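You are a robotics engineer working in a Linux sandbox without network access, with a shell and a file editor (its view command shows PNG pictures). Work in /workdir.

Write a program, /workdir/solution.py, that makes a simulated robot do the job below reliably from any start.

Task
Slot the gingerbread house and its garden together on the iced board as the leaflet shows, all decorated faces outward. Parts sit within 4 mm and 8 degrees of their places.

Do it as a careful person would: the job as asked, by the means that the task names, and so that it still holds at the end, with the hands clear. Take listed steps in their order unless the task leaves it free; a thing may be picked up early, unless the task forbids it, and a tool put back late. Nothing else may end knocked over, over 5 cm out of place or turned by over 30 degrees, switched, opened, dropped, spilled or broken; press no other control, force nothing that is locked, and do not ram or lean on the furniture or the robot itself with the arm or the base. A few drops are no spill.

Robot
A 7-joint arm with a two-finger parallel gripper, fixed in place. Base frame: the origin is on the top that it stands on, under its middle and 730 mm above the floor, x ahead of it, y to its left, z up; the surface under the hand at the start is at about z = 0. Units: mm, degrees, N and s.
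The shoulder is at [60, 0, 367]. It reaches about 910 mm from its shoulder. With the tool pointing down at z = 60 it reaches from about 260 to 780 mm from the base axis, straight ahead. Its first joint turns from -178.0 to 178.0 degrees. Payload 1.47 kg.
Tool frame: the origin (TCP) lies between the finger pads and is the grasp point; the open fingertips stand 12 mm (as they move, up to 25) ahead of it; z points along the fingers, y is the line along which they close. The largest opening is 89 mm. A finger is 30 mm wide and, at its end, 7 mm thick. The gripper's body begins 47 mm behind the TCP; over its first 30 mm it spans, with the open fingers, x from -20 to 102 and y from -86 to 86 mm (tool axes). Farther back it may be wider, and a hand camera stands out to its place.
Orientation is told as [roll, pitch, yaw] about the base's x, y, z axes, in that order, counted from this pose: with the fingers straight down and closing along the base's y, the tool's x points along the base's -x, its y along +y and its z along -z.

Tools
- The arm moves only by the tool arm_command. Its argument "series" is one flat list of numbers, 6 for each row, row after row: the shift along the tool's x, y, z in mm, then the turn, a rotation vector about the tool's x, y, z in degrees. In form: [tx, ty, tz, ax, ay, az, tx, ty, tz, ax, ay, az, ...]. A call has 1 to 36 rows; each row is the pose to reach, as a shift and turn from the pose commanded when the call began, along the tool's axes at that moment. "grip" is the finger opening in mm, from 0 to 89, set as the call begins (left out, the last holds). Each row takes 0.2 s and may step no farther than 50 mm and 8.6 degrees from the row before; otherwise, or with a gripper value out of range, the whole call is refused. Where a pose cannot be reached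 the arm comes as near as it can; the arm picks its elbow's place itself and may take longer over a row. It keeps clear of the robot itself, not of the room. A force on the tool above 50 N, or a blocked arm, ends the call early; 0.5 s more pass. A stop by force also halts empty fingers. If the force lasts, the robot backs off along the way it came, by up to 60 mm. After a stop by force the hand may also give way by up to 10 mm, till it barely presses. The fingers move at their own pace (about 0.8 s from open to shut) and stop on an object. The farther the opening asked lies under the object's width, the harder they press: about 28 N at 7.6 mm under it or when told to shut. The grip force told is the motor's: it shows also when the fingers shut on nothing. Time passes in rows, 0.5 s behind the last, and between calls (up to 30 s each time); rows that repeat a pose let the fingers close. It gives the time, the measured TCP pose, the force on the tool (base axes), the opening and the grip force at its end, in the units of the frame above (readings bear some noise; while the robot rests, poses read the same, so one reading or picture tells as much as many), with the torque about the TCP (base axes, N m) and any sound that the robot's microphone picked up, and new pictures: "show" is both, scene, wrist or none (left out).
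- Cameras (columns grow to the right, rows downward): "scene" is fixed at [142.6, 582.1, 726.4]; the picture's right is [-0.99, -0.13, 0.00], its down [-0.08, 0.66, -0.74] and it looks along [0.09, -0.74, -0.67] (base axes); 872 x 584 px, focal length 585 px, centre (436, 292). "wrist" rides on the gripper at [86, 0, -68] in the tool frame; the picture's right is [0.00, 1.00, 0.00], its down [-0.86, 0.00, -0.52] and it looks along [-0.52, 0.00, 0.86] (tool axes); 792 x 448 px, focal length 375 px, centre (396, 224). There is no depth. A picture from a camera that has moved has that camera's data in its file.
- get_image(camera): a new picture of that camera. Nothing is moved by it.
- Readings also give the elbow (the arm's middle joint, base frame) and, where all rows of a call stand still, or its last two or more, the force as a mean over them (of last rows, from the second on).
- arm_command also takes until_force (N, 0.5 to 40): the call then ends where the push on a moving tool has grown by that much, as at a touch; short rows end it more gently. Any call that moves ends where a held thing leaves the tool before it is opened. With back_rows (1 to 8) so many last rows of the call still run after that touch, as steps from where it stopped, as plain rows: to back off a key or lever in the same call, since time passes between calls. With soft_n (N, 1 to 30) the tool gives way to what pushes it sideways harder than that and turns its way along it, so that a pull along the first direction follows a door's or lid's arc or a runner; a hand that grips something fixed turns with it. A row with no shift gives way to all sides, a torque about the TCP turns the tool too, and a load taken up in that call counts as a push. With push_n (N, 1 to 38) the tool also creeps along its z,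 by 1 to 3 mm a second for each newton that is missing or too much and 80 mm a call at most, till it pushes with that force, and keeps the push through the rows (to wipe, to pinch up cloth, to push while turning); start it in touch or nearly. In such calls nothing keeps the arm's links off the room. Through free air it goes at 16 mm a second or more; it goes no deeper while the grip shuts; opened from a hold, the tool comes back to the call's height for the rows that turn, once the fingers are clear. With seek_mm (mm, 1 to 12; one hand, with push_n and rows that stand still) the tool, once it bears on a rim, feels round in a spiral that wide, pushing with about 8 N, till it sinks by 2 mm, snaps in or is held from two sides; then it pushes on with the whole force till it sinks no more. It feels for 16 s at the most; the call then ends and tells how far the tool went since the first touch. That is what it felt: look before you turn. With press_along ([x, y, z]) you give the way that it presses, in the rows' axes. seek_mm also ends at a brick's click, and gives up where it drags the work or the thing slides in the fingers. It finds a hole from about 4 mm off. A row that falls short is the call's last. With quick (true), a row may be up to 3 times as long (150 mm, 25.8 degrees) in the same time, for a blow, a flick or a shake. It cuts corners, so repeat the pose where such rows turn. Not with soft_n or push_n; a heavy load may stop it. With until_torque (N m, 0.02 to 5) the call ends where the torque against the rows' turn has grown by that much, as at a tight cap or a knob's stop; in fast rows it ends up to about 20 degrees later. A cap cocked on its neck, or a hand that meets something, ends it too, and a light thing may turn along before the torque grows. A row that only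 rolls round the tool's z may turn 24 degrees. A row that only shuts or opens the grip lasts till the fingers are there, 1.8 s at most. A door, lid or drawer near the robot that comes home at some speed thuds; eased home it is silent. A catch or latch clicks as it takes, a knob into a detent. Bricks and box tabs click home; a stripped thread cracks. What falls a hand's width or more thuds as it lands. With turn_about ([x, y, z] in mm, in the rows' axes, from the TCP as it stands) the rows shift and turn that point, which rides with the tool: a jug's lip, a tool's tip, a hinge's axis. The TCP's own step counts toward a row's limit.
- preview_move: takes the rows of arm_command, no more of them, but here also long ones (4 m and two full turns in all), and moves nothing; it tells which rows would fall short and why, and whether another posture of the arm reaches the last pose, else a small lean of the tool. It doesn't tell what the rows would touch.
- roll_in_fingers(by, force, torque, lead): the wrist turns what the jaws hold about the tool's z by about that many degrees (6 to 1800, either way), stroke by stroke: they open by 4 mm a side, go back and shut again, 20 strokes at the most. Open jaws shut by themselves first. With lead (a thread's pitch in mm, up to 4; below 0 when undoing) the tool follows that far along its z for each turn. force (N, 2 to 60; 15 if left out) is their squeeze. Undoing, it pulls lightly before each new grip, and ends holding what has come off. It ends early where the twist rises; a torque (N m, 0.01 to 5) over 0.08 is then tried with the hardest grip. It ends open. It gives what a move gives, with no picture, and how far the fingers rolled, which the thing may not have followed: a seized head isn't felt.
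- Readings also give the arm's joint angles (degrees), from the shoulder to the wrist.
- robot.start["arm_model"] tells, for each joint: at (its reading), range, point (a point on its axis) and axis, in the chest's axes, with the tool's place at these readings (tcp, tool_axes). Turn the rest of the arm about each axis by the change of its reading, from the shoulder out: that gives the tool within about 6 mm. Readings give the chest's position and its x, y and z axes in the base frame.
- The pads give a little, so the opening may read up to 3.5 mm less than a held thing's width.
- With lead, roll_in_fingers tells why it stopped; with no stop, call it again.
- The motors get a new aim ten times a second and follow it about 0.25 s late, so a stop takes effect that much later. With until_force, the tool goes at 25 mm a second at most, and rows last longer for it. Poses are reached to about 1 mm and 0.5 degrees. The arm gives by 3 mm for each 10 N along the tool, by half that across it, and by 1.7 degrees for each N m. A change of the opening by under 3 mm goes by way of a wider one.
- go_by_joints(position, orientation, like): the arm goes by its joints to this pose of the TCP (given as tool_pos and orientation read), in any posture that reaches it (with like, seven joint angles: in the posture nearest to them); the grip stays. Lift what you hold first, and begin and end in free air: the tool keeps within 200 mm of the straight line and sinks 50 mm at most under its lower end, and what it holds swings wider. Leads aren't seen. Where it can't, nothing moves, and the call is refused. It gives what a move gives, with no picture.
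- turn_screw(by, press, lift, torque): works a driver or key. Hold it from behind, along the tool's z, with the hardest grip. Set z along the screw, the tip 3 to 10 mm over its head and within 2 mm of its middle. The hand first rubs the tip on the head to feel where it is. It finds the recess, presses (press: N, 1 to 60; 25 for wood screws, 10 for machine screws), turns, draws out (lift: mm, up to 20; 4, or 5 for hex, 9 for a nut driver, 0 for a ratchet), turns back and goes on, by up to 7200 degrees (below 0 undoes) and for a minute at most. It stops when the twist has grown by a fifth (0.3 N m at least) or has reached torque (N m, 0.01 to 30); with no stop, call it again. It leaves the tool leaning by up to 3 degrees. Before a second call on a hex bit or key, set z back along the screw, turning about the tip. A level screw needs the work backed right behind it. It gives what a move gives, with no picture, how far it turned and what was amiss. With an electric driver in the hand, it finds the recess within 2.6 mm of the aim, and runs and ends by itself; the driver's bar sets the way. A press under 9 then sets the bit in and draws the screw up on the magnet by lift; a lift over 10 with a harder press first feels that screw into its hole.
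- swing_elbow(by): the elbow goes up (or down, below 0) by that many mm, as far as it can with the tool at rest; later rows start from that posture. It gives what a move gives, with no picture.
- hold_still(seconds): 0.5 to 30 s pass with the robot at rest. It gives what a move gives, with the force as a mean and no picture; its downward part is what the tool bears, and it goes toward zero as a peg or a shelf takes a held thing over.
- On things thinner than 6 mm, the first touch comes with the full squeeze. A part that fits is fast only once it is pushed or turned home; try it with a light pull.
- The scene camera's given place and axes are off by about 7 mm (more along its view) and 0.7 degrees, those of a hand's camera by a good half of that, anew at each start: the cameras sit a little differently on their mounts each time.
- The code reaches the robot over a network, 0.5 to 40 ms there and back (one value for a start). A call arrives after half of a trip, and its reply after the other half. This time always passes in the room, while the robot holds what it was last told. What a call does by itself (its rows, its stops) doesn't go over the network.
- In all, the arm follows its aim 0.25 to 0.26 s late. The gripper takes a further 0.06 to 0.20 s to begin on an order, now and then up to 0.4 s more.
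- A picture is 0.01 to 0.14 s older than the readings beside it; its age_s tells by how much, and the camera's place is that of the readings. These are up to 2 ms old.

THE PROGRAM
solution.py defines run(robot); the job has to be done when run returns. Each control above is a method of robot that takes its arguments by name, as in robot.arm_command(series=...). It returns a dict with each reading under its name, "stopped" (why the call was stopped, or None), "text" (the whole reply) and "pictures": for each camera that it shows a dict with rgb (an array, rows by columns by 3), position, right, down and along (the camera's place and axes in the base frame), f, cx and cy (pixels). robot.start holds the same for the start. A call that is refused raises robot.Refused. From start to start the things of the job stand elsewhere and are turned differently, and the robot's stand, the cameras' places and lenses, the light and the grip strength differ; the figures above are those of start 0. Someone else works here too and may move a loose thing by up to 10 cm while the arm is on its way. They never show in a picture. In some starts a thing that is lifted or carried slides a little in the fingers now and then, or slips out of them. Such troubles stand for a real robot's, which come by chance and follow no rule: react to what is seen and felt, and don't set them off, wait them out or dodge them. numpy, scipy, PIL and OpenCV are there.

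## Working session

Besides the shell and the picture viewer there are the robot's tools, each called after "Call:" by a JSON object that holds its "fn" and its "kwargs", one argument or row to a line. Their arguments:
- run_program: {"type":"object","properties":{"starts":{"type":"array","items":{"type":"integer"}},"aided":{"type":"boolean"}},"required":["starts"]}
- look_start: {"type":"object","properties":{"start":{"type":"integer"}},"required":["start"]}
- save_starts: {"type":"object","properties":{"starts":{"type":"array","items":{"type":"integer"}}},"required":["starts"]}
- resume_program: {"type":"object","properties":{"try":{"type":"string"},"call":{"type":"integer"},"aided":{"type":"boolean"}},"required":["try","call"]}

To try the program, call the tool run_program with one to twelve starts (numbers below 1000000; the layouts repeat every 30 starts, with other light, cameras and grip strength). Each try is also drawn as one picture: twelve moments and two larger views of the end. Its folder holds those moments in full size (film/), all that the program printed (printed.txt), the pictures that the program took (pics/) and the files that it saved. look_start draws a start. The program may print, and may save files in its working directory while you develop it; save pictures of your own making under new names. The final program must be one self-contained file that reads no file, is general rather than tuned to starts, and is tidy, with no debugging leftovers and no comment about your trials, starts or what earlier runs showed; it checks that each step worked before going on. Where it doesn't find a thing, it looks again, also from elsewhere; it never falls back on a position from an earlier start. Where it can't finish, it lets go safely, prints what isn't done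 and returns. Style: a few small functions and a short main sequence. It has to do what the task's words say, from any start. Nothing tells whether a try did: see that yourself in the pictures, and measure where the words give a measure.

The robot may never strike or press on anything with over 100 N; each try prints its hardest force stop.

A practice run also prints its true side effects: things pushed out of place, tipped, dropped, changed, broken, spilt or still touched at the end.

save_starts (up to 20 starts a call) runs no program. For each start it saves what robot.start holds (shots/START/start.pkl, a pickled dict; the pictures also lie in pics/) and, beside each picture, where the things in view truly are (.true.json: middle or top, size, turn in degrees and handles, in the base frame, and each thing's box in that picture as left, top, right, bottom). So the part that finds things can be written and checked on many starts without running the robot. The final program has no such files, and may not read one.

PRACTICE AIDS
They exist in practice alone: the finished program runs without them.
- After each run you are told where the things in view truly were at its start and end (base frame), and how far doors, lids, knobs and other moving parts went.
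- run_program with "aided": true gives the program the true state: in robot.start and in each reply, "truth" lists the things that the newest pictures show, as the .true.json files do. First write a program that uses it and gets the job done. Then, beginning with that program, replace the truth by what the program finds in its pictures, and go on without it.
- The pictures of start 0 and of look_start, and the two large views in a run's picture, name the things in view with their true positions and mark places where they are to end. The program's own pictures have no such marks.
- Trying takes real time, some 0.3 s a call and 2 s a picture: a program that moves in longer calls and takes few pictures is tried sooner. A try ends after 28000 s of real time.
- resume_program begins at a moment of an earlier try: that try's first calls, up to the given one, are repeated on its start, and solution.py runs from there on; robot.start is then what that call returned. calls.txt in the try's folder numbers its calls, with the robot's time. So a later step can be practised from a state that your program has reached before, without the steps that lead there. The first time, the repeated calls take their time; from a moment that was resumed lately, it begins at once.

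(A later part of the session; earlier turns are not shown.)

View /workdir/v/a.png

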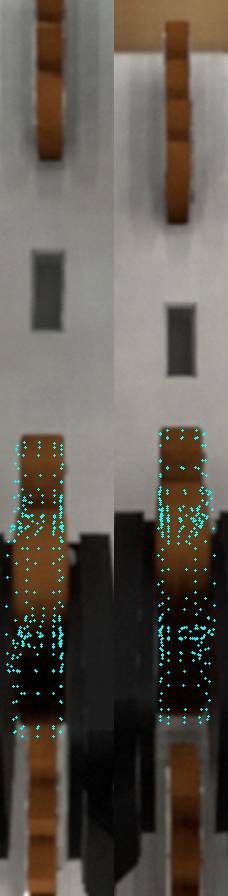

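```bash
cd /workdir && cp -r src src_048 && cp solution.py solution_048.py && wc -l src/*.py && cat mk.sh && cat src/a_model.py
```

```text
  172 src/a_model.py
  238 src/b_vision.py
  218 src/c_arm.py
   32 src/collect.py
  124 src/d_plan.py
  332 src/e_task.py
   50 src/x_cap.py
   13 src/x_drag.py
   35 src/x_droop.py
   27 src/x_fault.py
   32 src/x_firm.py
   31 src/x_firm2.py
   23 src/x_grip.py
   11 src/x_photo.py
   23 src/x_pinch.py
   20 src/x_plate.py
   20 src/x_prec.py
   23 src/x_prev.py
   32 src/x_prev2.py
   33 src/x_prev3.py
    1 src/x_resume.py
   15 src/x_soft.py
   37 src/x_tip.py
   84 src/z_dev.py
 1626 total
cat src/a_model.py src/b_vision.py src/c_arm.py src/d_plan.py src/e_task.py src/z_dev.py $@ > solution.py; python3 -c "import solution"
"""Slots the gingerbread house and its garden together on the iced board.

Lengths are in mm and angles in degrees. A pose is a 4 x 4 matrix.
"""
from contextlib import suppress
from dataclasses import dataclass, replace

import cv2
import numpy as np
from scipy.optimize import least_squares
from scipy.spatial.transform import Rotation

inv = np.linalg.inv
norm = np.linalg.norm


# ---------------------------------------------------------------- geometry

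def pose(x=0.0, y=0.0, z=0.0, roll=0.0, pitch=0.0, yaw=0.0):
    m = np.eye(4)
    m[:3, :3] = Rotation.from_euler("xyz", [roll, pitch, yaw], degrees=True).as_matrix()
    m[:3, 3] = x, y, z
    return m


def apply(m, points):
    return np.asarray(points, float) @ m[:3, :3].T + m[:3, 3]


def to_twist(m):
    """Shift and rotation vector of a pose."""
    return np.r_[m[:3, 3], Rotation.from_matrix(m[:3, :3]).as_rotvec(degrees=True)]


def from_twist(twist):
    m = np.eye(4)
    m[:3, :3] = Rotation.from_rotvec(twist[3:], degrees=True).as_matrix()
    m[:3, 3] = twist[:3]
    return m


def apart(a, b):
    """How far apart two poses are, with a degree counted as a millimetre."""
    return norm(to_twist(inv(a) @ b))


def shifted(m, shift):
    """The pose moved along the base axes."""
    return pose(*shift) @ m


def heading(vector):
    return np.degrees(np.arctan2(vector[1], vector[0]))


# ---------------------------------------------------------------- the kit

GREY, WOOD, BISCUIT, UNKNOWN = range(4)
THICKNESS = 8.0


def mirrored(*half):
    return np.array(list(half) + [(-x, z) for x, z in reversed(half)], float)


def tab(half_width):
    return (half_width - 1.5, 0), (half_width, 1.5), (half_width, 11)


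def notches(depth):
    return (39, 0), (40.5, 1.5), (40.5, depth), (49.5, depth), (49.5, 1.5), (51, 0)


# A biscuit's frame: x across it, z up from its lowest point, the decorated face toward -y.
WALL = mirrored(*tab(30), (65, 11), (65, 71), (51, 71), (49.5, 69.5), (49.5, 41), (40.5, 41),
                (40.5, 69.5), (39, 71))
GABLE = mirrored(*notches(30), (65, 0), (65, 55), (43, 77), (50, 84.5), (50, 88), (38.5, 99.5),
                 (35, 99.5), (28, 92), (6, 114), (4.5, 112.5), (4.5, 102))
RIDGE = mirrored(*notches(12), (75, 0), (75, 60), (6, 60), (4.5, 58.5), (4.5, 52))
ROOF = mirrored((75, 0), (75, 100))
CHIMNEY = mirrored((4.5, 24), (4.5, 12.5), (17, 0), (18, 0), (18, 51), (21, 51), (21, 60))
FORKED = mirrored(*tab(15), (28, 11), (28, 15), (16, 39.5), (22.5, 39.5), (22.5, 41), (12, 64),
                  (17, 64), (17, 66), (11.5, 78), (9, 79), (6, 79), (4.5, 77.5), (4.5, 45.5))
POINTED = mirrored((4.5, 36), (4.5, 1.5), (6, 0), (28, 0), (28, 4), (16, 28.5), (22.5, 28.5),
                   (22.5, 30), (12, 53), (16.5, 53), (16.5, 55), (2, 90))
FENCE = mirrored(*tab(20), (30, 11), (30, 37), (23, 46), (15.3, 37), (7.6, 46), (0.1, 37))
MAN = mirrored(*tab(12), (15, 12), (16.5, 17), (15, 23), (12, 27), (12, 31), (10, 31), (10, 42),
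               (20, 44), (25, 47), (25.5, 51), (23, 55), (17, 56.5), (7, 56), (10, 59),
               (11.5, 65), (10, 71), (6, 75), (2, 76))
SNOWMAN = mirrored(*tab(12), (14, 11), (18, 17), (20, 24), (18, 33), (14, 39), (9, 43), (12, 48),
                   (13, 54), (11, 60), (10, 62), (14.5, 62), (14.5, 66), (9.5, 66), (9.5, 78))


class Solid:
    """An outline in the x-z plane, thickened along y, with points sampled along its edges."""

    def __init__(self, kind, outline, thickness=THICKNESS, place=np.eye(4)):
        self.kind = kind
        faces = [np.insert(outline, 1, side * thickness / 2, axis=1) for side in (-1, 1)]
        self.faces = apply(place, faces)
        starts = np.vstack([*self.faces, self.faces[0]])
        spans = np.vstack([*np.roll(self.faces, -1, axis=1), self.faces[1]]) - starts
        counts = (norm(spans, axis=1) / 2.5).astype(int)
        shares = np.concatenate([(np.arange(n) + 0.5) / n for n in counts if n])
        spans = np.repeat(spans, counts, axis=0)
        self.points = np.repeat(starts, counts, axis=0) + spans * shares[:, None]
        self.tangents = spans / norm(spans, axis=1, keepdims=True)


def slab(half_x, half_y, bottom, top, radius):
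    """A flat grey block with rounded corners."""
    turns = np.radians([quarter + a for quarter in (0, 90, 180, 270) for a in (0, 30, 60, 90)])
    centres = np.repeat([(1, 1), (-1, 1), (-1, -1), (1, -1)], 4, axis=0) * [half_x - radius, half_y - radius]
    outline = centres + radius * np.c_[np.cos(turns), np.sin(turns)]
    return Solid(GREY, outline, top - bottom, pose(z=(top + bottom) / 2, roll=90))


@dataclass(eq=False)
class Stand:
    """The board or a rack."""
    name: str
    slabs: list
    top: float
    handle: tuple       # it can be slid by a fingertip in a slot at this (x, y), or at (-x, y)
    slots: tuple = ()   # those that help to find it, as (x, y, yaw, length)
    place: np.ndarray = None
    slid: float = 0.0   # how far the arm has slid its middle


@dataclass(eq=False)
class Part:
    name: str
    outline: np.ndarray
    stand: Stand        # what it stands on, None while it is held
    seat: np.ndarray    # its pose on that stand
    goal: np.ndarray    # its pose on the board
    depth: float        # how far the fingertips reach down over it
    travel: float       # how far it slides from the first touch to its place
    two_faced: bool = False

    def __post_init__(self):
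        self.solid = Solid(BISCUIT, self.outline)
        self.height = self.outline[:, 1].max()


def make_kit():
    """The stands, and the parts in the leaflet's order."""
    slots = [(side * x, y, yaw, length) for side in (-1, 1) for x, y, yaw, length in
             ((45, 30, 90, 61), (122, 30, 0, 31), (115, -82.4, 0, 41), (42, -82.4, 0, 25))]
    board = Stand("board", [slab(165, 117.5, 0, 3.2, 3), slab(157.6, 110.2, 3, 17.7, 10)], 19, (122, 30), slots)
    large = Stand("large rack", [slab(87.3, 112.3, 0, 17.9, 6)], 18, (45, 97.5))
    small = Stand("small rack", [slab(124.2, 89.9, 0, 17.9, 6)], 18, (55, 72))
    roof = pose(80, 0, 64.7, roll=-45, yaw=90)
    parts = [
        Part("left wall", WALL, large, pose(0, -97.5, 7), pose(-45, 30, 8, yaw=-90), 18, 11),
        Part("right wall", WALL, large, pose(0, -58.5, 7), pose(45, 30, 8, yaw=90), 18, 11),
        Part("window gable", GABLE, large, pose(0, 97.5, 6), pose(0, 75, 19, yaw=180), 32, 60),
        Part("door gable", GABLE, large, pose(0, 58.5, 6), pose(0, -15, 19), 32, 60),
        Part("ridge", RIDGE, small, pose(0, 72, 6), pose(0, 30, 107, yaw=90), 20, 24, True),
        Part("right roof", ROOF, large, pose(0, 19.5, 6), pose(y=30) @ roof, 20, 13),
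        Part("left roof", ROOF, large, pose(0, -19.5, 6), pose(y=30, yaw=180) @ roof, 20, 13),
        Part("chimney", CHIMNEY, small, pose(85, -72, 6), pose(0, 30, 135), 16, 32, True),
        Part("left forked tree", FORKED, small, pose(85, 24, 7), pose(-122, 30, 8), 25, 11, True),
        Part("right forked tree", FORKED, small, pose(85, -24, 7), pose(122, 30, 8), 25, 11, True),
        Part("left pointed tree", POINTED, small, pose(-85, 24, 6), pose(-122, 30, 19, yaw=90), 20, 68, True),
        Part("right pointed tree", POINTED, small, pose(0, 24, 6), pose(122, 30, 19, yaw=90), 20, 68, True),
        Part("left fence", FENCE, small, pose(-85, -72, 7), pose(-115, -82.4, 8), 16, 11, True),
        Part("right fence", FENCE, small, pose(0, -72, 7), pose(115, -82.4, 8), 16, 11, True),
        Part("gingerbread man", MAN, small, pose(-85, -24, 6), pose(-42, -82.4, 8), 22, 11),
        Part("snowman", SNOWMAN, small, pose(0, -24, 6), pose(42, -82.4, 8), 22, 11),
    ]
    return [board, large, small], parts
```

```bash
cd /workdir && cat src/b_vision.py
```

```text
# ---------------------------------------------------------------- seeing

def finger(side, opening):
    outline = np.array([(-2, 28), (10, 28), (11, 18), (18, 17), (22, -12), (45, -30), (-2, -30)])
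    return Solid(UNKNOWN, (outline + [opening / 2, 0]) * [side, 1], 36, pose(yaw=90))


def drooped(hold, angle):
    """A part's pose in the tool frame after it has turned between the fingertips."""
    return pose(z=23, pitch=-angle) @ pose(z=-23) @ hold


def sample(image, pixels, outside=np.nan, how=cv2.INTER_LINEAR):
    """The image at a two-dimensional array of pixels."""
    return cv2.remap(image, pixels.astype(np.float32), None, how, borderValue=outside)


class View:
    """A picture, reduced to its warmth: low on icing and racks, higher on wood, highest on biscuit."""
    FINE = 3

    def __init__(self, picture, hidden=()):
        self.rgb = np.asarray(picture["rgb"], np.float32)
        red, green, blue = np.log(self.rgb + 6).transpose(2, 0, 1)
        self.warmth = red - blue + 3 * np.maximum(green - red - 0.15, 0)
        self.brightness = green
        self.camera = np.eye(4)
        self.camera[:3] = np.transpose([picture[k] for k in ("right", "down", "along", "position")])
        self.focal, self.centre = picture["f"], np.array([picture["cx"], picture["cy"]]) - 0.5
        self.hidden = list(hidden)

    def project(self, points, place, mount):
        seen = apply(inv(self.camera @ mount) @ place, points)
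        return self.centre + self.focal * seen[..., :2] / np.maximum(seen[..., 2:], 5)

    def render(self, solids, mount):
        """The class that each pixel would show, on a finer grid; solids are (solid, place, floor)."""
        image = np.full(np.array(self.warmth.shape) * self.FINE, WOOD, np.uint8)
        for solid, place, floor in sorted([*solids, *self.hidden], key=lambda s: s[0].kind):
            faces = np.maximum(apply(place, solid.faces), [-np.inf, -np.inf, floor])
            near, far = np.round(self.project(faces, np.eye(4), mount) * self.FINE * 8).astype(np.int32)
            sides = np.stack([near, far, np.roll(far, 1, 0), np.roll(near, 1, 0)], axis=1)
            for polygon in (near, far, *sides):
                cv2.fillPoly(image, [polygon], solid.kind, shift=3)
        return image

    def classes(self, image, pixels):
        return sample(image, pixels * self.FINE, UNKNOWN, cv2.INTER_NEAREST)

    def match(self, solids, place, image, mount, reach):
        """Finds the silhouette of the solids within so many pixels of where it is expected.

        Gives the points (in the frame of place), the normals and the pixels where they were found,
        and how many were looked for.
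        """
        points, tangents, kinds = [], [], []
        for solid, at, floor in solids:
            clear = apply(at, solid.points)[:, 2] > floor + 2
            points.append(apply(inv(place) @ at, solid.points[clear]))
            tangents.append(solid.tangents[clear] @ (inv(place) @ at)[:3, :3].T)
            kinds.append(np.full(clear.sum(), solid.kind))
        points, tangents, kinds = map(np.concatenate, (points, tangents, kinds))
        pixels = self.project(points, place, mount)
        normals = (self.project(points + tangents, place, mount) - pixels) @ [[0, 1], [-1, 0]]
        normals /= norm(normals, axis=1, keepdims=True) + 1e-9
        steps = np.array([-3, -0.5, 0.5, 3])[:, None]
        a, b, c, d = self.classes(image, pixels[:, None] + normals[:, None] * steps).T.astype(int)
        edge = (a == b) & (c == d) & (b != c) & (np.maximum(b, c) < UNKNOWN) & ((b == kinds) | (c == kinds))
        points, pixels, normals = points[edge], pixels[edge], (normals * np.sign(c - b)[:, None])[edge]
        if not edge.any():
            return points, normals, pixels, 0
        steps = np.arange(-reach - 1.5, reach + 1.6, 0.5)
        profile = sample(self.warmth, pixels[:, None] + normals[:, None] * steps[:, None])
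        rise = np.nan_to_num(profile[:, 6:] - profile[:, :-6]) * (1 - 0.4 * (steps[3:-3] / reach) ** 2)
        pixels = pixels + normals * steps[3 + rise.argmax(axis=1), None]
        offset = self.halfway(pixels, normals)
        found = (rise.max(axis=1) > 0.2) & (abs(offset) < 1.5)
        return points[found], normals[found], (pixels + normals * offset[:, None])[found], len(found)

    def halfway(self, pixels, normals):
        """How far along each normal the colour is halfway between that of the two sides."""
        steps = np.linspace(-3, 3, 13)
        colours = sample(self.rgb, pixels[:, None] + normals[:, None] * steps[:, None], [np.nan] * 3)
        first, last = colours[:, :2].mean(axis=1), colours[:, -2:].mean(axis=1)
        shares = np.einsum("nkc,nc->nk", colours[:, 2:-2] - first[:, None], last - first)
        shares /= ((last - first) ** 2).sum(axis=1, keepdims=True) + 1
        return (0.5 - np.clip(shares, 0, 1)).sum(axis=1) * 0.5


def solids_on(stand, parts):
    """What a stand and its parts add to a picture, as View.render takes it."""
    return ([(solid, stand.place, -np.inf) for solid in stand.slabs]
            + [(p.solid, stand.place @ p.seat, stand.top) for p in parts if p.stand is stand])


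def probes(stand, parts):
    """Points on and around a stand, by what they should show and by their height."""
    rim = stand.slabs[-1].points[::12, :2]
    inward = np.sign(rim) * (abs(rim) > abs(rim).max(axis=0) - 8)
    found = {("raised", stand.top): [rim - 7 * inward, rim * 0.6], ("table", 5): [rim + 16 * inward]}
    for x, y, yaw, length in stand.slots:
        along = np.outer(np.arange(4 - length / 2, length / 2, 6), [1, 0, 0])
        found.setdefault(("slot", stand.top), []).append(apply(pose(x, y, yaw=yaw), along)[:, :2])
    for part in (p for p in parts if p.stand is stand):
        points = apply(part.seat, part.solid.points[::2] * [0.7, 0, 1])
        for level in (40, 70, 100, 130):
            found.setdefault(("biscuit", level), []).append(points[abs(points[:, 2] - level) < 6, :2])
    return {key: np.vstack(points) for key, points in found.items()}


class Eyes:
    """Finds the stands in wrist pictures, and learns how that camera sits on its mount."""
    CELL = 5.0
    GRID = np.mgrid[-150:850:CELL, -900:900:CELL].transpose(1, 2, 0)

    def __init__(self, stands, parts):
        self.stands, self.parts = stands, parts
        self.mount = np.eye(4)
        self.wood = None

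    def scenery(self):
        return [s for stand in self.stands if stand.place is not None for s in solids_on(stand, self.parts)]

    def from_above(self, view, image, height):
        """An image that goes with the view, laid out on the grid at that height."""
        pixels = view.project(np.insert(self.GRID, 2, height, axis=2), np.eye(4), self.mount)
        return np.where(view.classes(view.render([], self.mount), pixels) == UNKNOWN, np.nan, sample(image, pixels))

    def evidence(self, views, kind, height):
        """A map of the table: above 0 where the views show that kind of thing, below where they don't."""
        maps = []
        for view in views:
            grey, biscuit = view.warmth < self.wood - 0.27, view.warmth > self.wood + 0.3
            dark = cv2.morphologyEx(view.brightness, cv2.MORPH_BLACKHAT, np.ones((25, 25))) > 0.3
            image = {"raised": 2.0 * (grey | biscuit) - 1, "table": 1 - 2.0 * grey - biscuit,
                     "slot": 2.0 * dark - 1, "biscuit": 2.0 * biscuit - 1}[kind]
            maps.append(self.from_above(view, image.astype(np.float32), height))
        return np.nansum(maps, axis=0) / np.maximum(np.isfinite(maps).sum(axis=0), 1)

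    def candidates(self, views, stand):
        """The three places that suit the stand best, with their scores; near its last place, if it has one."""
        points = probes(stand, self.parts)
        maps = {key: np.pad(self.evidence(views, *key), 50).astype(np.float32) for key in points}
        rows, columns = self.GRID.shape[:2]
        yaws, allowed = np.arange(0, 360, 4), True
        if stand.place is not None:
            yaws = heading(stand.place[:, 0]) + np.arange(-60, 61, 4)
            allowed = norm(self.GRID - stand.place[:2, 3], axis=2) < 170
        ranked = []
        for yaw in yaws:
            score = np.where(allowed, np.zeros((rows, columns)), -np.inf)
            for key, group in points.items():
                cells = np.round(group @ pose(yaw=yaw)[:2, :2].T / self.CELL).astype(int) + 50
                count = sum(len(others) for (kind, _), others in points.items() if kind == key[0])
                score += sum(maps[key][i:i + rows, j:j + columns] for i, j in cells) / count
            ranked.append((score.max(), pose(*self.GRID.reshape(-1, 2)[score.argmax()], yaw=yaw)))
        best = []
        for score, place in sorted(ranked, key=lambda entry: -entry[0]):
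            if all(apart(other, place) > 20 for _, other in best):
                best.append((score, place))
        return best[:3]

    def search(self, views, stand):
        """Puts the stand where the views show it best."""
        if self.wood is None:
            self.wood = np.nanmedian([self.from_above(v, v.warmth, 0)[50:130] for v in views])
        results = []
        for score, stand.place in self.candidates(views, stand):
            self.fit(views, [stand], (12, 6))
            results.append((score + 3 * self.agreement(views, stand, within=3), stand.place))
        stand.place = max(results, key=lambda entry: entry[0])[1]

    def fit(self, views, stands, reaches, calibrate=False):
        """Lays the stands' silhouettes onto the views, searching ever closer around them."""
        def unpack(x):
            places = [s.place @ pose(*step[:2], yaw=step[2]) for s, step in zip(stands, x.reshape(-1, 3))]
            return places, self.mount @ from_twist(x[-6:]) if calibrate else self.mount

        def misses(x):
            places, mount = unpack(x)
            return np.concatenate([((view.project(points, places[i], mount) - found) * normals).sum(axis=1)
                                   for view, i, (points, normals, found, _) in matches]
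                                  + [0.1 * x, to_twist(mount) * np.repeat([0.1, 1.0], 3)])

        for reach in reaches:
            images = [view.render(self.scenery(), self.mount) for view in views]
            matches = [(view, i, view.match(solids_on(stand, self.parts), stand.place, image, self.mount, reach))
                       for view, image in zip(views, images) for i, stand in enumerate(stands)]
            result = least_squares(misses, np.zeros(3 * len(stands) + 6 * calibrate), loss="cauchy",
                                   f_scale=reach / 5, max_nfev=15)
            places, self.mount = unpack(result.x)
            for stand, place in zip(stands, places):
                stand.place = place

    def agreement(self, views, stand, solids=None, within=1.5):
        """The share of a stand's silhouette, or of that of some solids on it, that the views show."""
        hits = sought = 0
        for view in views:
            points, normals, found, count = view.match(solids or solids_on(stand, self.parts), stand.place,
                                                       view.render(self.scenery(), self.mount), self.mount, 4)
            hits += (norm(view.project(points, stand.place, self.mount) - found, axis=1) < within).sum()
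            sought += count
        return hits / max(sought, 20)

    def covers(self, view, stand):
        """Whether enough of the stand's place is in the view to judge by."""
        return (view.render(solids_on(stand, []), self.mount) == GREY).mean() > 0.04

    def correct(self, view, stand, share):
        """Corrects the stand's place, provided that the view then shows that share of its silhouette."""
        before = stand.place
        self.fit([view], [stand], (6, 3, 2.5))
        log("  sight", stand.name, self.agreement([view], stand), to_twist(inv(before) @ stand.place)[[0, 1, 5]])
        if self.agreement([view], stand) > share:
            return True
        stand.place = before
        return False

    def shows(self, view, part):
        """Whether the view shows a part where it is thought to stand."""
        stand = part.stand
        return self.agreement([view], stand, [(part.solid, stand.place @ part.seat, stand.top)], 2.5) > 0.3

    def roof_hold(self, view, tool, holds):
        """Picks a held roof's pose in the tool frame by where its top edge ends in the view.

        From one of the poses to the next, that end moves outward by about 0.1 mm.
        """
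        corner = [(76 * np.sign(inv(holds[0])[0, 3]), y, 100) for y in (-2, -1, 0, 1, 2)]
        pixels = view.project([apply(hold, corner) for hold in holds], tool, self.mount)
        colours = np.log(sample(view.rgb, pixels, [np.nan] * 3) + 20).mean(axis=1)
        steps = np.nan_to_num(norm(colours[10:] - colours[:-10], axis=1))
        if steps.max() < 0.2:
            return holds[len(holds) // 2]
        first = np.argmax(steps >= 0.2)
        return holds[first + steps[first:first + 15].argmax() + 5]
```

```bash
cd /workdir && cat src/c_arm.py src/d_plan.py src/z_dev.py
```

```text
# ---------------------------------------------------------------- the arm

SHOULDER = np.array([60.0, 0.0, 367.0])
FINGERS_DOWN = pose(pitch=180)
WRIST, FINGERTIP = 247.0, 25.0     # behind and ahead of the TCP
RING = 330.0                       # the wrist's radius while the arm swings or the hand turns
CRUISE = 310.0                     # the TCP's height while it does
SLACK = 7.0                        # by how much the open fingers are wider than a part
BRISK = 45.0                       # mm a row


class Failure(Exception):
    """The job cannot be finished."""


class Trouble(Failure):
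    """A step did not work, and may be tried again."""


def tool_pose(reply):
    return pose(*reply["tool_pos"], *reply["orientation"]) @ FINGERS_DOWN


def to_polar(tool):
    """The wrist's azimuth, radius and height, and the tool's lean, roll and yaw against that azimuth."""
    wrist = apply(tool, [0, 0, -WRIST]) - SHOULDER * [1, 1, 0]
    lean, roll, yaw = Rotation.from_matrix((tool @ FINGERS_DOWN)[:3, :3]).as_euler("yxz", degrees=True)
    yaw = (yaw - heading(wrist) + roll / 2) % 360 - roll / 2    # it wraps round where the last joint ends
    return np.array([heading(wrist), norm(wrist[:2]), wrist[2], lean, roll, yaw])


def from_polar(azimuth, radius, height, lean=0.0, roll=0.0, yaw=180.0):
    """At yaw 180 the camera is on the outside, and the last joint in the middle of its range."""
    return (pose(*SHOULDER[:2], yaw=azimuth) @ pose(radius, 0, height, roll=roll, yaw=yaw)
            @ pose(pitch=lean) @ FINGERS_DOWN @ pose(z=WRIST))


def raised(tool, height):
    """The pose lifted till the TCP is at that height, or as far as the arm reaches."""
    _, radius, wrist_height, _, roll, _ = to_polar(tool)
    ceiling = SHOULDER[2] + np.sqrt(max(630 ** 2 - (radius - 76 + abs(roll)) ** 2, 80 ** 2))
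    return shifted(tool, [0, 0, max(0, min(height - tool[2, 3], ceiling - wrist_height))])


def line(start, end, step=BRISK):
    """Poses along the straight way from start (left out) to end."""
    twist = to_twist(inv(start) @ end)
    count = int(max(1, np.ceil(norm(twist[:3]) / step), np.ceil(norm(twist[3:]) / 8)))
    return [start @ from_twist(twist * (i + 1) / count) for i in range(count)]


def spaced(path, step):
    """The poses, with as many between them as that step needs."""
    return path[:1] + [p for a, b in zip(path, path[1:]) for p in line(a, b, step)]


def series(start, path):
    """The poses as the robot takes them; a turn that passes half a circle goes on counting."""
    rows = [np.zeros(6)]
    for twist in (to_twist(inv(start) @ p) for p in path):
        other_way = twist * np.repeat([1, 1 - 360 / max(norm(twist[3:]), 1e-9)], 3)
        rows.append(min(twist, other_way, key=lambda row: norm(row - rows[-1])))
    return np.ravel(rows[1:]).tolist()


def arc(start, end):
    """Poses from one polar form (left out) to another."""
    def spread(count):
        return [from_polar(*form) for form in np.linspace(start, end, count)]

    rough = spread(11)
    count = 10 * max(max(norm(t[:3]) / 42, norm(t[3:]) / 7.5)
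                     for t in (to_twist(inv(a) @ b) for a, b in zip(rough, rough[1:])))
    return spread(int(count) + 2)[1:]


def stops(start, target, height):
    """The way at that height from above start to above target, in polar form; a long one goes by the ring.

    It spares a hanging roof: the tool keeps its lean all round the ring, and changes it only while it is rolled.
    """
    first, last = to_polar(raised(start, height)), to_polar(raised(target, height))
    if abs(first[4]) > 45 > abs(last[4]):
        return stops(target, start, height)[::-1]
    forms, turn = [first], abs(last[5] - first[5])
    if abs(last[0] - first[0]) > 30 or turn > 40:
        on_ring = to_polar(raised(from_polar(0, RING, first[2], first[3]), height))
        for azimuth, yaw in np.linspace(first[::5], last[::5], 2 + int(turn * abs(first[3]) / 1500)):
            forms.append(np.r_[azimuth, on_ring[1:5], np.clip(yaw, 30, 330)])
    if abs(last[4]) > 45 > abs(first[4]):
        forms.append(np.r_[last[:3], first[3], last[4:]])
    return [*forms, last]


class Arm:
    """Keeps the pose that the arm is at, and the one it was told: each move misses by a little, and anew."""

    def __init__(self, robot):
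        self.robot = robot
        self.note(robot.start)
        self.aim = self.at
        self.missed = []    # poses that it has failed to get to, with nothing in the way

    def note(self, reply):
        self.reply, self.at = reply, tool_pose(reply)
        if "heard: crash" in reply["text"]:
            self.aim = self.at
            raise Failure("something has broken")
        return reply

    def arrived(self, target):
        error = to_twist(inv(target) @ self.at)
        there = not self.reply["stopped"] and norm(error) < 8
        self.aim = target @ from_twist(0.2 * error) if there else self.at
        if not there and "blocked" in (self.reply["stopped"] or "blocked"):
            self.missed.append(target)
        return there

    def follow(self, path, step=BRISK, **options):
        """Runs along the poses; tells whether it got to the last one without a stop."""
        path = spaced([self.aim, *path], step)[1:]
        for first in range(0, len(path), 36):
            rows = path[first:first + 36]
            self.note(self.robot.arm_command(series=series(self.aim, rows), **options))
            if not self.arrived(rows[-1]):
                return False
        return True

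    def nearest(self, path):
        """The index of the pose that is nearest to the tool."""
        return int(np.argmin([apart(self.at, p) for p in path]))

    def rise(self, height, step=BRISK):
        return self.follow([shifted(self.aim, [0, 0, height])], step)

    def swing_to(self, form):
        """By the joints to a polar form, with the elbow on top."""
        target, last_joint = from_polar(*form), np.clip(180 - form[5] - form[4] / 2, -170, 170)
        angles = Rotation.from_matrix((target @ FINGERS_DOWN)[:3, :3]).as_euler("xyz", degrees=True)
        try:
            self.note(self.robot.go_by_joints(position=target[:3, 3].tolist(), orientation=angles.tolist(),
                                              like=[form[0], 0, 0, 120, 0, 60, last_joint]))
        except self.robot.Refused:
            return self.follow(arc(to_polar(self.aim), np.array(form)))
        return self.arrived(target)

    def travel(self, target, height=CRUISE, step=BRISK):
        """Up to that height, around the base and down to the target; tells whether it got there."""
        first, *forms, last = stops(self.aim, target, height)
        if norm(from_polar(*first) - self.aim) > 5:
            self.follow([from_polar(*first)], step)
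        if not all(self.swing_to(form) for form in forms):
            return False
        above = self.follow(arc(to_polar(self.aim), last), step) if step < BRISK else self.swing_to(last)
        return above and (norm(target - self.aim) < 1 or self.follow([target], step))

    def reaches(self, path, height=CRUISE):
        """Asks the robot whether it could travel to the first of the poses and run along the others."""
        if any(apart(p, missed) < 12 for p in path for missed in self.missed):
            return False
        forms = stops(self.aim, path[0], height)
        legs = [arc(a, b) for a, b in zip(forms, forms[1:])]
        stride = int(np.ceil(sum(map(len, legs)) / (36 - len(legs) - len(path))))
        way = [p for leg in legs for p in leg[::-stride][::-1]] + path
        try:
            return "would fall short" not in self.robot.preview_move(series=series(self.aim, way))["text"]
        except self.robot.Refused:
            return False

    def grip(self, opening):
        return self.note(self.robot.arm_command(series=[0.0] * 6, grip=opening))

    def straddle(self, target, opening):
        """Lowers the open fingers over a standing part; tells whether they got to the target."""
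        self.follow([shifted(target, [0, 0, 70])])
        if not self.follow([target], 5, until_force=3.5):
            # The part may lean in its slot: wider fingers get round its top and stand it up.
            round_top = shifted(target, [0, 0, max(self.at[2, 3] - target[2, 3] - 8, 0)])
            self.rise(8)
            self.grip(opening + 18)
            self.follow([round_top], 5, until_force=3.5)
            self.grip(opening)
            if not self.follow([target], 5, until_force=3.5):
                return False
        return norm(self.at - target) < 1.8 or self.follow([target])

    def squeeze(self, readings=2):
        """The grip force, as the mean of so many readings."""
        more = [self.robot.arm_command(series=[0.0] * 6) for _ in range(readings - 1)]
        return np.mean([reply["grip_force"] for reply in (self.reply, *more)])

    def pinch(self, width, force):
        """Closes on a biscuit with about that force; tells whether one is held.

        The fingers land anywhere within a millimetre of the opening asked, and asking for a millimetre
        under the width may bring a squeeze that breaks it. So it takes many gentle goes, and asks for
        more only of a gripper that has proved too weak.
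        """
        free = width + 1.5
        for attempt in range(100):
            gentle = max(free - 0.7, width - min(0.53 + 0.012 * attempt, 0.75))
            reply = self.grip(gentle if attempt < 50 else gentle - 1.25)
            free = min(free, reply["grip_width"])
            enough = force * (1 - max(attempt % 50 - 15, 0) / 400)
            log("    pinch", reply["grip_width"], reply["grip_force"])
            if free < width - 1.1 and reply["grip_force"] < 1:
                return False
            if enough < reply["grip_force"] < 10 and self.squeeze() > enough:
                return True
            self.grip(width + 4 + 0.37 * attempt % 2)
        return False

    def look(self):
        self.note(self.robot.arm_command(series=[0.0] * 6, show="wrist"))
        fingers = [(finger(side, self.reply["grip_width"]), self.at, -np.inf) for side in (-1, 1)]
        return View(self.reply["pictures"]["wrist"], fingers)


# ---------------------------------------------------------------- planning a transfer

# The shut hand as boxes in the tool frame: x from, x to, half its y, z from, z to.
HAND = np.array([(-15, 15, 7, -18, 25), (-11, 11, 14, -18, 15), (-10, 10, 25, -47, -18), (-10, 10, 38, -47, -27),
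                 (-10, 10, 53, -60, -33), (-20, 20, 48, -77, -47), (-37, 37, 48, -160, -77),
                 (-62, 105, 13, -120, -82), (65, 105, 38, -100, -47), (-48, 48, 41, -290, -160)], float)
PLINTH = slab(145, 178, 60, 110, 10).points + [-7, 68, 0]
HALF_TURN = pose(yaw=180)


@dataclass
class Plan:
    grasp: np.ndarray           # the tool's pose in the part's frame
    seat: np.ndarray            # where the part goes
    way_out: list               # the part's poses against its old seat
    way_in: list                # and against its new one, from hovering to seated
    way_off: tuple = ()         # the opened tool's poses in the part's frame, before it rises
    cost: float = 0.0
    force: float = 2.9
    height: float = CRUISE
    step: float = BRISK
    opening: float = THICKNESS + SLACK
    hooked: bool = False


def upright_plans(part, seats, travel):
    """Ways to take a part by its top and to lower it into one of the seats."""
    ways = [pose(z=16)], [pose(z=travel + 50), pose(z=travel + 3), pose(z=-1)]
    for seat in seats:
        for side in (0, 180):
            for lean in range(-50, 51, 5):
                tip = pose(z=part.height - part.depth, pitch=lean)
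                camera_low = max(0, lean * (1 if side else -1) - 10)
                yield Plan(tip @ pose(z=FINGERTIP, yaw=side) @ FINGERS_DOWN, seat, *ways,
                           cost=0.1 * abs(lean) + 0.3 * camera_low)


def hooking_plan(part, end):
    """The way to lay a roof on the house, held by the overhang at one end (1 or -1 along its x).

    A pinch so far off the middle cannot hold it upright. So it is pivoted on its far corner till it hangs,
    and brought in flatter than the gables till its far hole rests on its tab.
    """
    flip = pose(yaw=90 - 90 * end)
    grasp = flip @ pose(66, 0, 48, pitch=33) @ pose(z=FINGERTIP) @ FINGERS_DOWN
    way_out = [flip @ pose(slide - 75, 0, lift, pitch=-tilt) @ pose(75) @ flip for tilt, slide, lift in
               ((2, 0.1, 0), (5.5, 0.8, 0), (10, 15, 0), (18, 45, 0), (26, 70, 0), (34, 92, 0), (42, 112, 0),
                (50, 130, 0), (54, 130, 16), (62, 225, 110))]
    hole = pose(-49 * end, 4, 69)
    way_in = [hole @ pose(0, -gap, up, roll=-flatter, yaw=-raised_end * end) @ inv(hole)
              for flatter, raised_end, gap, up in
              ((16, 8, 75, 20), (14, 8, 17, 1.5), (11, 8, 9, 1), (7, 8, 4, 0.3), (0, 7.5, 2.5, 0.3),
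               (0, 0, -0.7, 0.5))]
    way_off = grasp @ pose(z=-52), pose(0, -18, 4) @ grasp @ pose(z=-52), way_in[0] @ grasp
    return Plan(grasp, part.goal, way_out, way_in, way_off, force=4.2, height=455, step=13, hooked=True)


def undoing(plan, seat):
    """The plan that puts a part back into the seat from which that plan has taken it."""
    way_in = [pose(z=50) @ plan.way_out[-1], *(pose(z=3 * plan.hooked) @ p for p in plan.way_out[::-1]), pose()]
    return replace(plan, seat=seat, way_in=way_in[plan.hooked:], way_off=(), hooked=False)


def nudge_plans(stand, x, distance):
    """Ways to slide a stand back by that distance at that x, with the corner of one finger pad in a slot.

    The hand is rolled so that the other finger stays above the stand, which turns about a point off its other end.
    """
    end = 1 if x > 0 else -1
    motion = pose(-150 * end, yaw=end * np.degrees(distance / (abs(x) + 150))) @ pose(150 * end)
    slot = pose(end * stand.handle[0], stand.handle[1] + 0.7, stand.top - 8, roll=10)
    for side in (0, 180):
        for lean in (-35, -25, 25, 35):
            corner = slot @ pose(7 * np.sign(lean), pitch=lean)
            yield Plan(corner @ pose(-15 * np.sign(lean), 28.5, 22.7, yaw=side) @ FINGERS_DOWN, motion,
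                       [], [pose(z=60), pose()], cost=0.1 * abs(lean), opening=50)


def crowding(part, place):
    """By how much a part at that place is too near the arm's plinth for the hand."""
    x, y, z = apply(place, [0, 0, part.height - part.depth])
    return 234 - 0.8 * min(z, 62) - x if -135 < y < 272 else 0.0


def clearance(tool, opening, points):
    """The gap between the hand and the nearest of the points."""
    x, y, z = apply(inv(tool), points).T[:, :, None]
    gaps = np.array([np.maximum(HAND[:, 0] - x, x - HAND[:, 1]), abs(y) - HAND[:, 2] - opening / 2,
                     np.maximum(HAND[:, 3] - z, z - HAND[:, 4])])
    return (norm(np.maximum(gaps, 0), axis=0) + np.minimum(gaps.max(axis=0), 0)).min()


def swings_clear(part, plan, source, stand):
    """Whether the carried part keeps off the arm's own column."""
    start, target = source @ plan.way_out[-1], stand.place @ plan.seat @ plan.way_in[0]
    forms = stops(start @ plan.grasp, target @ plan.grasp, plan.height)
    return all(norm(apply(tool @ inv(plan.grasp), part.solid.points[::4])[:, :2] - SHOULDER[:2], axis=1).min() > 110
               for a, b in zip(forms, forms[1:]) for tool in arc(a, b))


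def ease(tool):
    """How far a pose lies inside the arm's reach, roughly in mm."""
    _, radius, height, _, roll, yaw = to_polar(tool)
    return min((radius - 195) / 2, (710 - np.hypot(radius, min(height - SHOULDER[2], 0) or
                                                   height + 110 - SHOULDER[2])) / 2, 170 - abs(yaw + roll / 2 - 180))


def awkward(plan, stand):
    """Whether the arm is nearly folded up or stretched out where the plan ends."""
    return not 270 < to_polar(stand.place @ plan.seat @ plan.way_in[0] @ plan.grasp)[1] < 610


def ranked(plans, source, stand, others):
    """The plans in which the hand meets none of the other parts, those with the most room at both ends first."""
    points = np.vstack([apply(p.stand.place @ p.seat, p.solid.points[::2]) for p in others])
    scored = []
    for plan in plans:
        tools = source @ plan.grasp, stand.place @ plan.seat @ plan.grasp
        gap, plinth_gap = (min(clearance(tool, plan.opening, cloud) for tool in tools) for cloud in (points, PLINTH))
        if gap > 0:
            scored.append((min(15, 3 * gap, 3 * plinth_gap, *map(ease, tools)) - plan.cost, plan))
    return [plan for _, plan in sorted(scored, key=lambda entry: -entry[0])]


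import pickle
_LOG=[]; _LOOKS=[]; _B=[]; _STATES=[]; _TRUTH=[None]
RESUME=None
def _fmt(a):
    if isinstance(a,(float,np.floating)): return '%.2f'%a
    if isinstance(a,(list,tuple,np.ndarray)): return '['+' '.join(_fmt(b) for b in a)+']'
    return str(a)
def _versus(part,at):
    c=apply(at,[0,0,part.height/2]); T=[t for t in _TRUTH[0] or [] if t['name']!='iced board' and abs(max(t['size'])-max(part.height,np.ptp(part.outline[:,0])))<12]
    if not T: return '-'
    t=min(T,key=lambda t:norm(t['centre']-c))
    if norm(t['centre']-c)>60: return '-'
    return 'true'+_fmt(np.round((t['centre']-c)@at[:3,:3],1)).replace('0 ',' ').replace('0]',']')+' yaw %.0f tilt %s'%((t['yaw']-heading(at[:,0])+90)%180-90,t['tilt'])
def log(*a):
    a=list(a); b=_B[0]
    if len(a)>2 and isinstance(a[1],Part):
        a[1:3]=[_versus(a[1],a[2])]
    if a[0]=='    pinch':
        if 'pinch' in _LOG[-1]: _LOG[-1]+=' %.1f/%.1f'%tuple(a[1:]); return
        a=['  pinch %.1f/%.1f'%tuple(a[1:])]
    _LOG.append('%6.1f c%d #%d '%(b.arm.reply['clock'],b.arm.robot.calls,len(_LOOKS))+' '.join(map(_fmt,a)))
class _Robot:
    def __init__(self,robot): self.r=robot; self.start=robot.start; self.Refused=robot.Refused; self.calls=RESUME['calls'] if RESUME else 0
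    def __getattr__(self,name):
        def f(**k):
            self.calls+=1
            try: r=getattr(self.r,name)(**k)
            except self.Refused as e:
                self.calls-=1; log('  REFUSED',name,str(e)[:150]); raise
            t=r.get('text','')
            if name=='preview_move':
                if 'short' in t: log('  PREVIEW',len(k['series'])//6,t[t.find('(row'):][:75])
                return r
            if r.get('pictures') and r.get('truth'): _TRUTH[0]=r['truth']
            if 'heard' in t: log('  HEARD',t[t.index('heard'):][:60].replace('\n',' '))
            if 'reach' in t or 'short' in t: log('  SHORT',name,r['joint angles'],t[max(t.find('reach'),t.find('short'))-60:][:160].replace('\n',' '))
            elif r.get('stopped') and 'changed by' not in r['stopped']: log('  STOP',r['stopped'][:80],r['contact_force'])
            return r
        return f
_init=Builder.__init__
def _i(self,robot): _init(self,robot); _B.append(self)
Builder.__init__=_i
def _state(b):
    return dict(places=[s.place for s in b.stands],parts=[(b.stands.index(p.stand) if p.stand else None,p.seat) for p in b.parts],load=b.hold if b.held else None,mount=b.eyes.mount,wood=b.eyes.wood,calls=b.arm.robot.calls)
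_look=Arm.look
def _l(self,*a,**k):
    v=_look(self,*a,**k); b=_B[0]
    _LOOKS.append(dict(_state(b),at=self.at,grip=self.reply['grip_width'],q=self.reply['joint angles'],pic={c:{k:x for k,x in p.items() if k!='rgb'} for c,p in self.reply['pictures'].items()},truth=self.reply.get('truth')))
    return v
Arm.look=_l
_survey=Builder.survey
def _s(b):
    if not RESUME: return _survey(b)
    for s,p in zip(b.stands,RESUME['places']): s.place=np.array(p)
    for p,(k,seat) in zip(b.parts,RESUME['parts']): p.stand=b.stands[k]; p.seat=np.array(seat)
    b.eyes.mount=np.array(RESUME['mount']); b.eyes.wood=RESUME['wood']; log('resumed')
Builder.survey=_s
_fit_in=Builder.fit_in
STOP_AT=99
def _f(b,part):
    k=b.parts.index(part)
    if RESUME and k<RESUME['next']: return
    _STATES.append(dict(_state(b),next=k))
    if k>=STOP_AT: raise SystemExit
    return _fit_in(b,part)
Builder.fit_in=_f
_swing=Arm.swing_to
def _sw(self,form):
    r=_swing(self,form); b=_B[0]
    if b.held and b.way_back[1].step<BRISK:
        h=b.eyes.roof_hold(self.look(),self.at,[drooped(b.hold,a) for a in np.arange(25,-25,-0.1)])
        log('  leg',np.round(form).astype(int).tolist(),to_twist(h@inv(b.hold))[4],self.reply['grip_force'])
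    return r
Arm.swing_to=_sw
_run=run
def run(robot):
    import time; t0=time.process_time()
    try: _run(_Robot(robot))
    except SystemExit: pass
    finally:
        open('log.txt','w').write('\n'.join(_LOG)+'\n'); pickle.dump(_LOOKS,open('looks.pkl','wb')); pickle.dump(_STATES,open('states.pkl','wb'))
        print('cpu %.0f'%(time.process_time()-t0),'clock',_B[0].arm.reply['clock'],'last:',_LOG[-1][:150] if _LOG else '')
```

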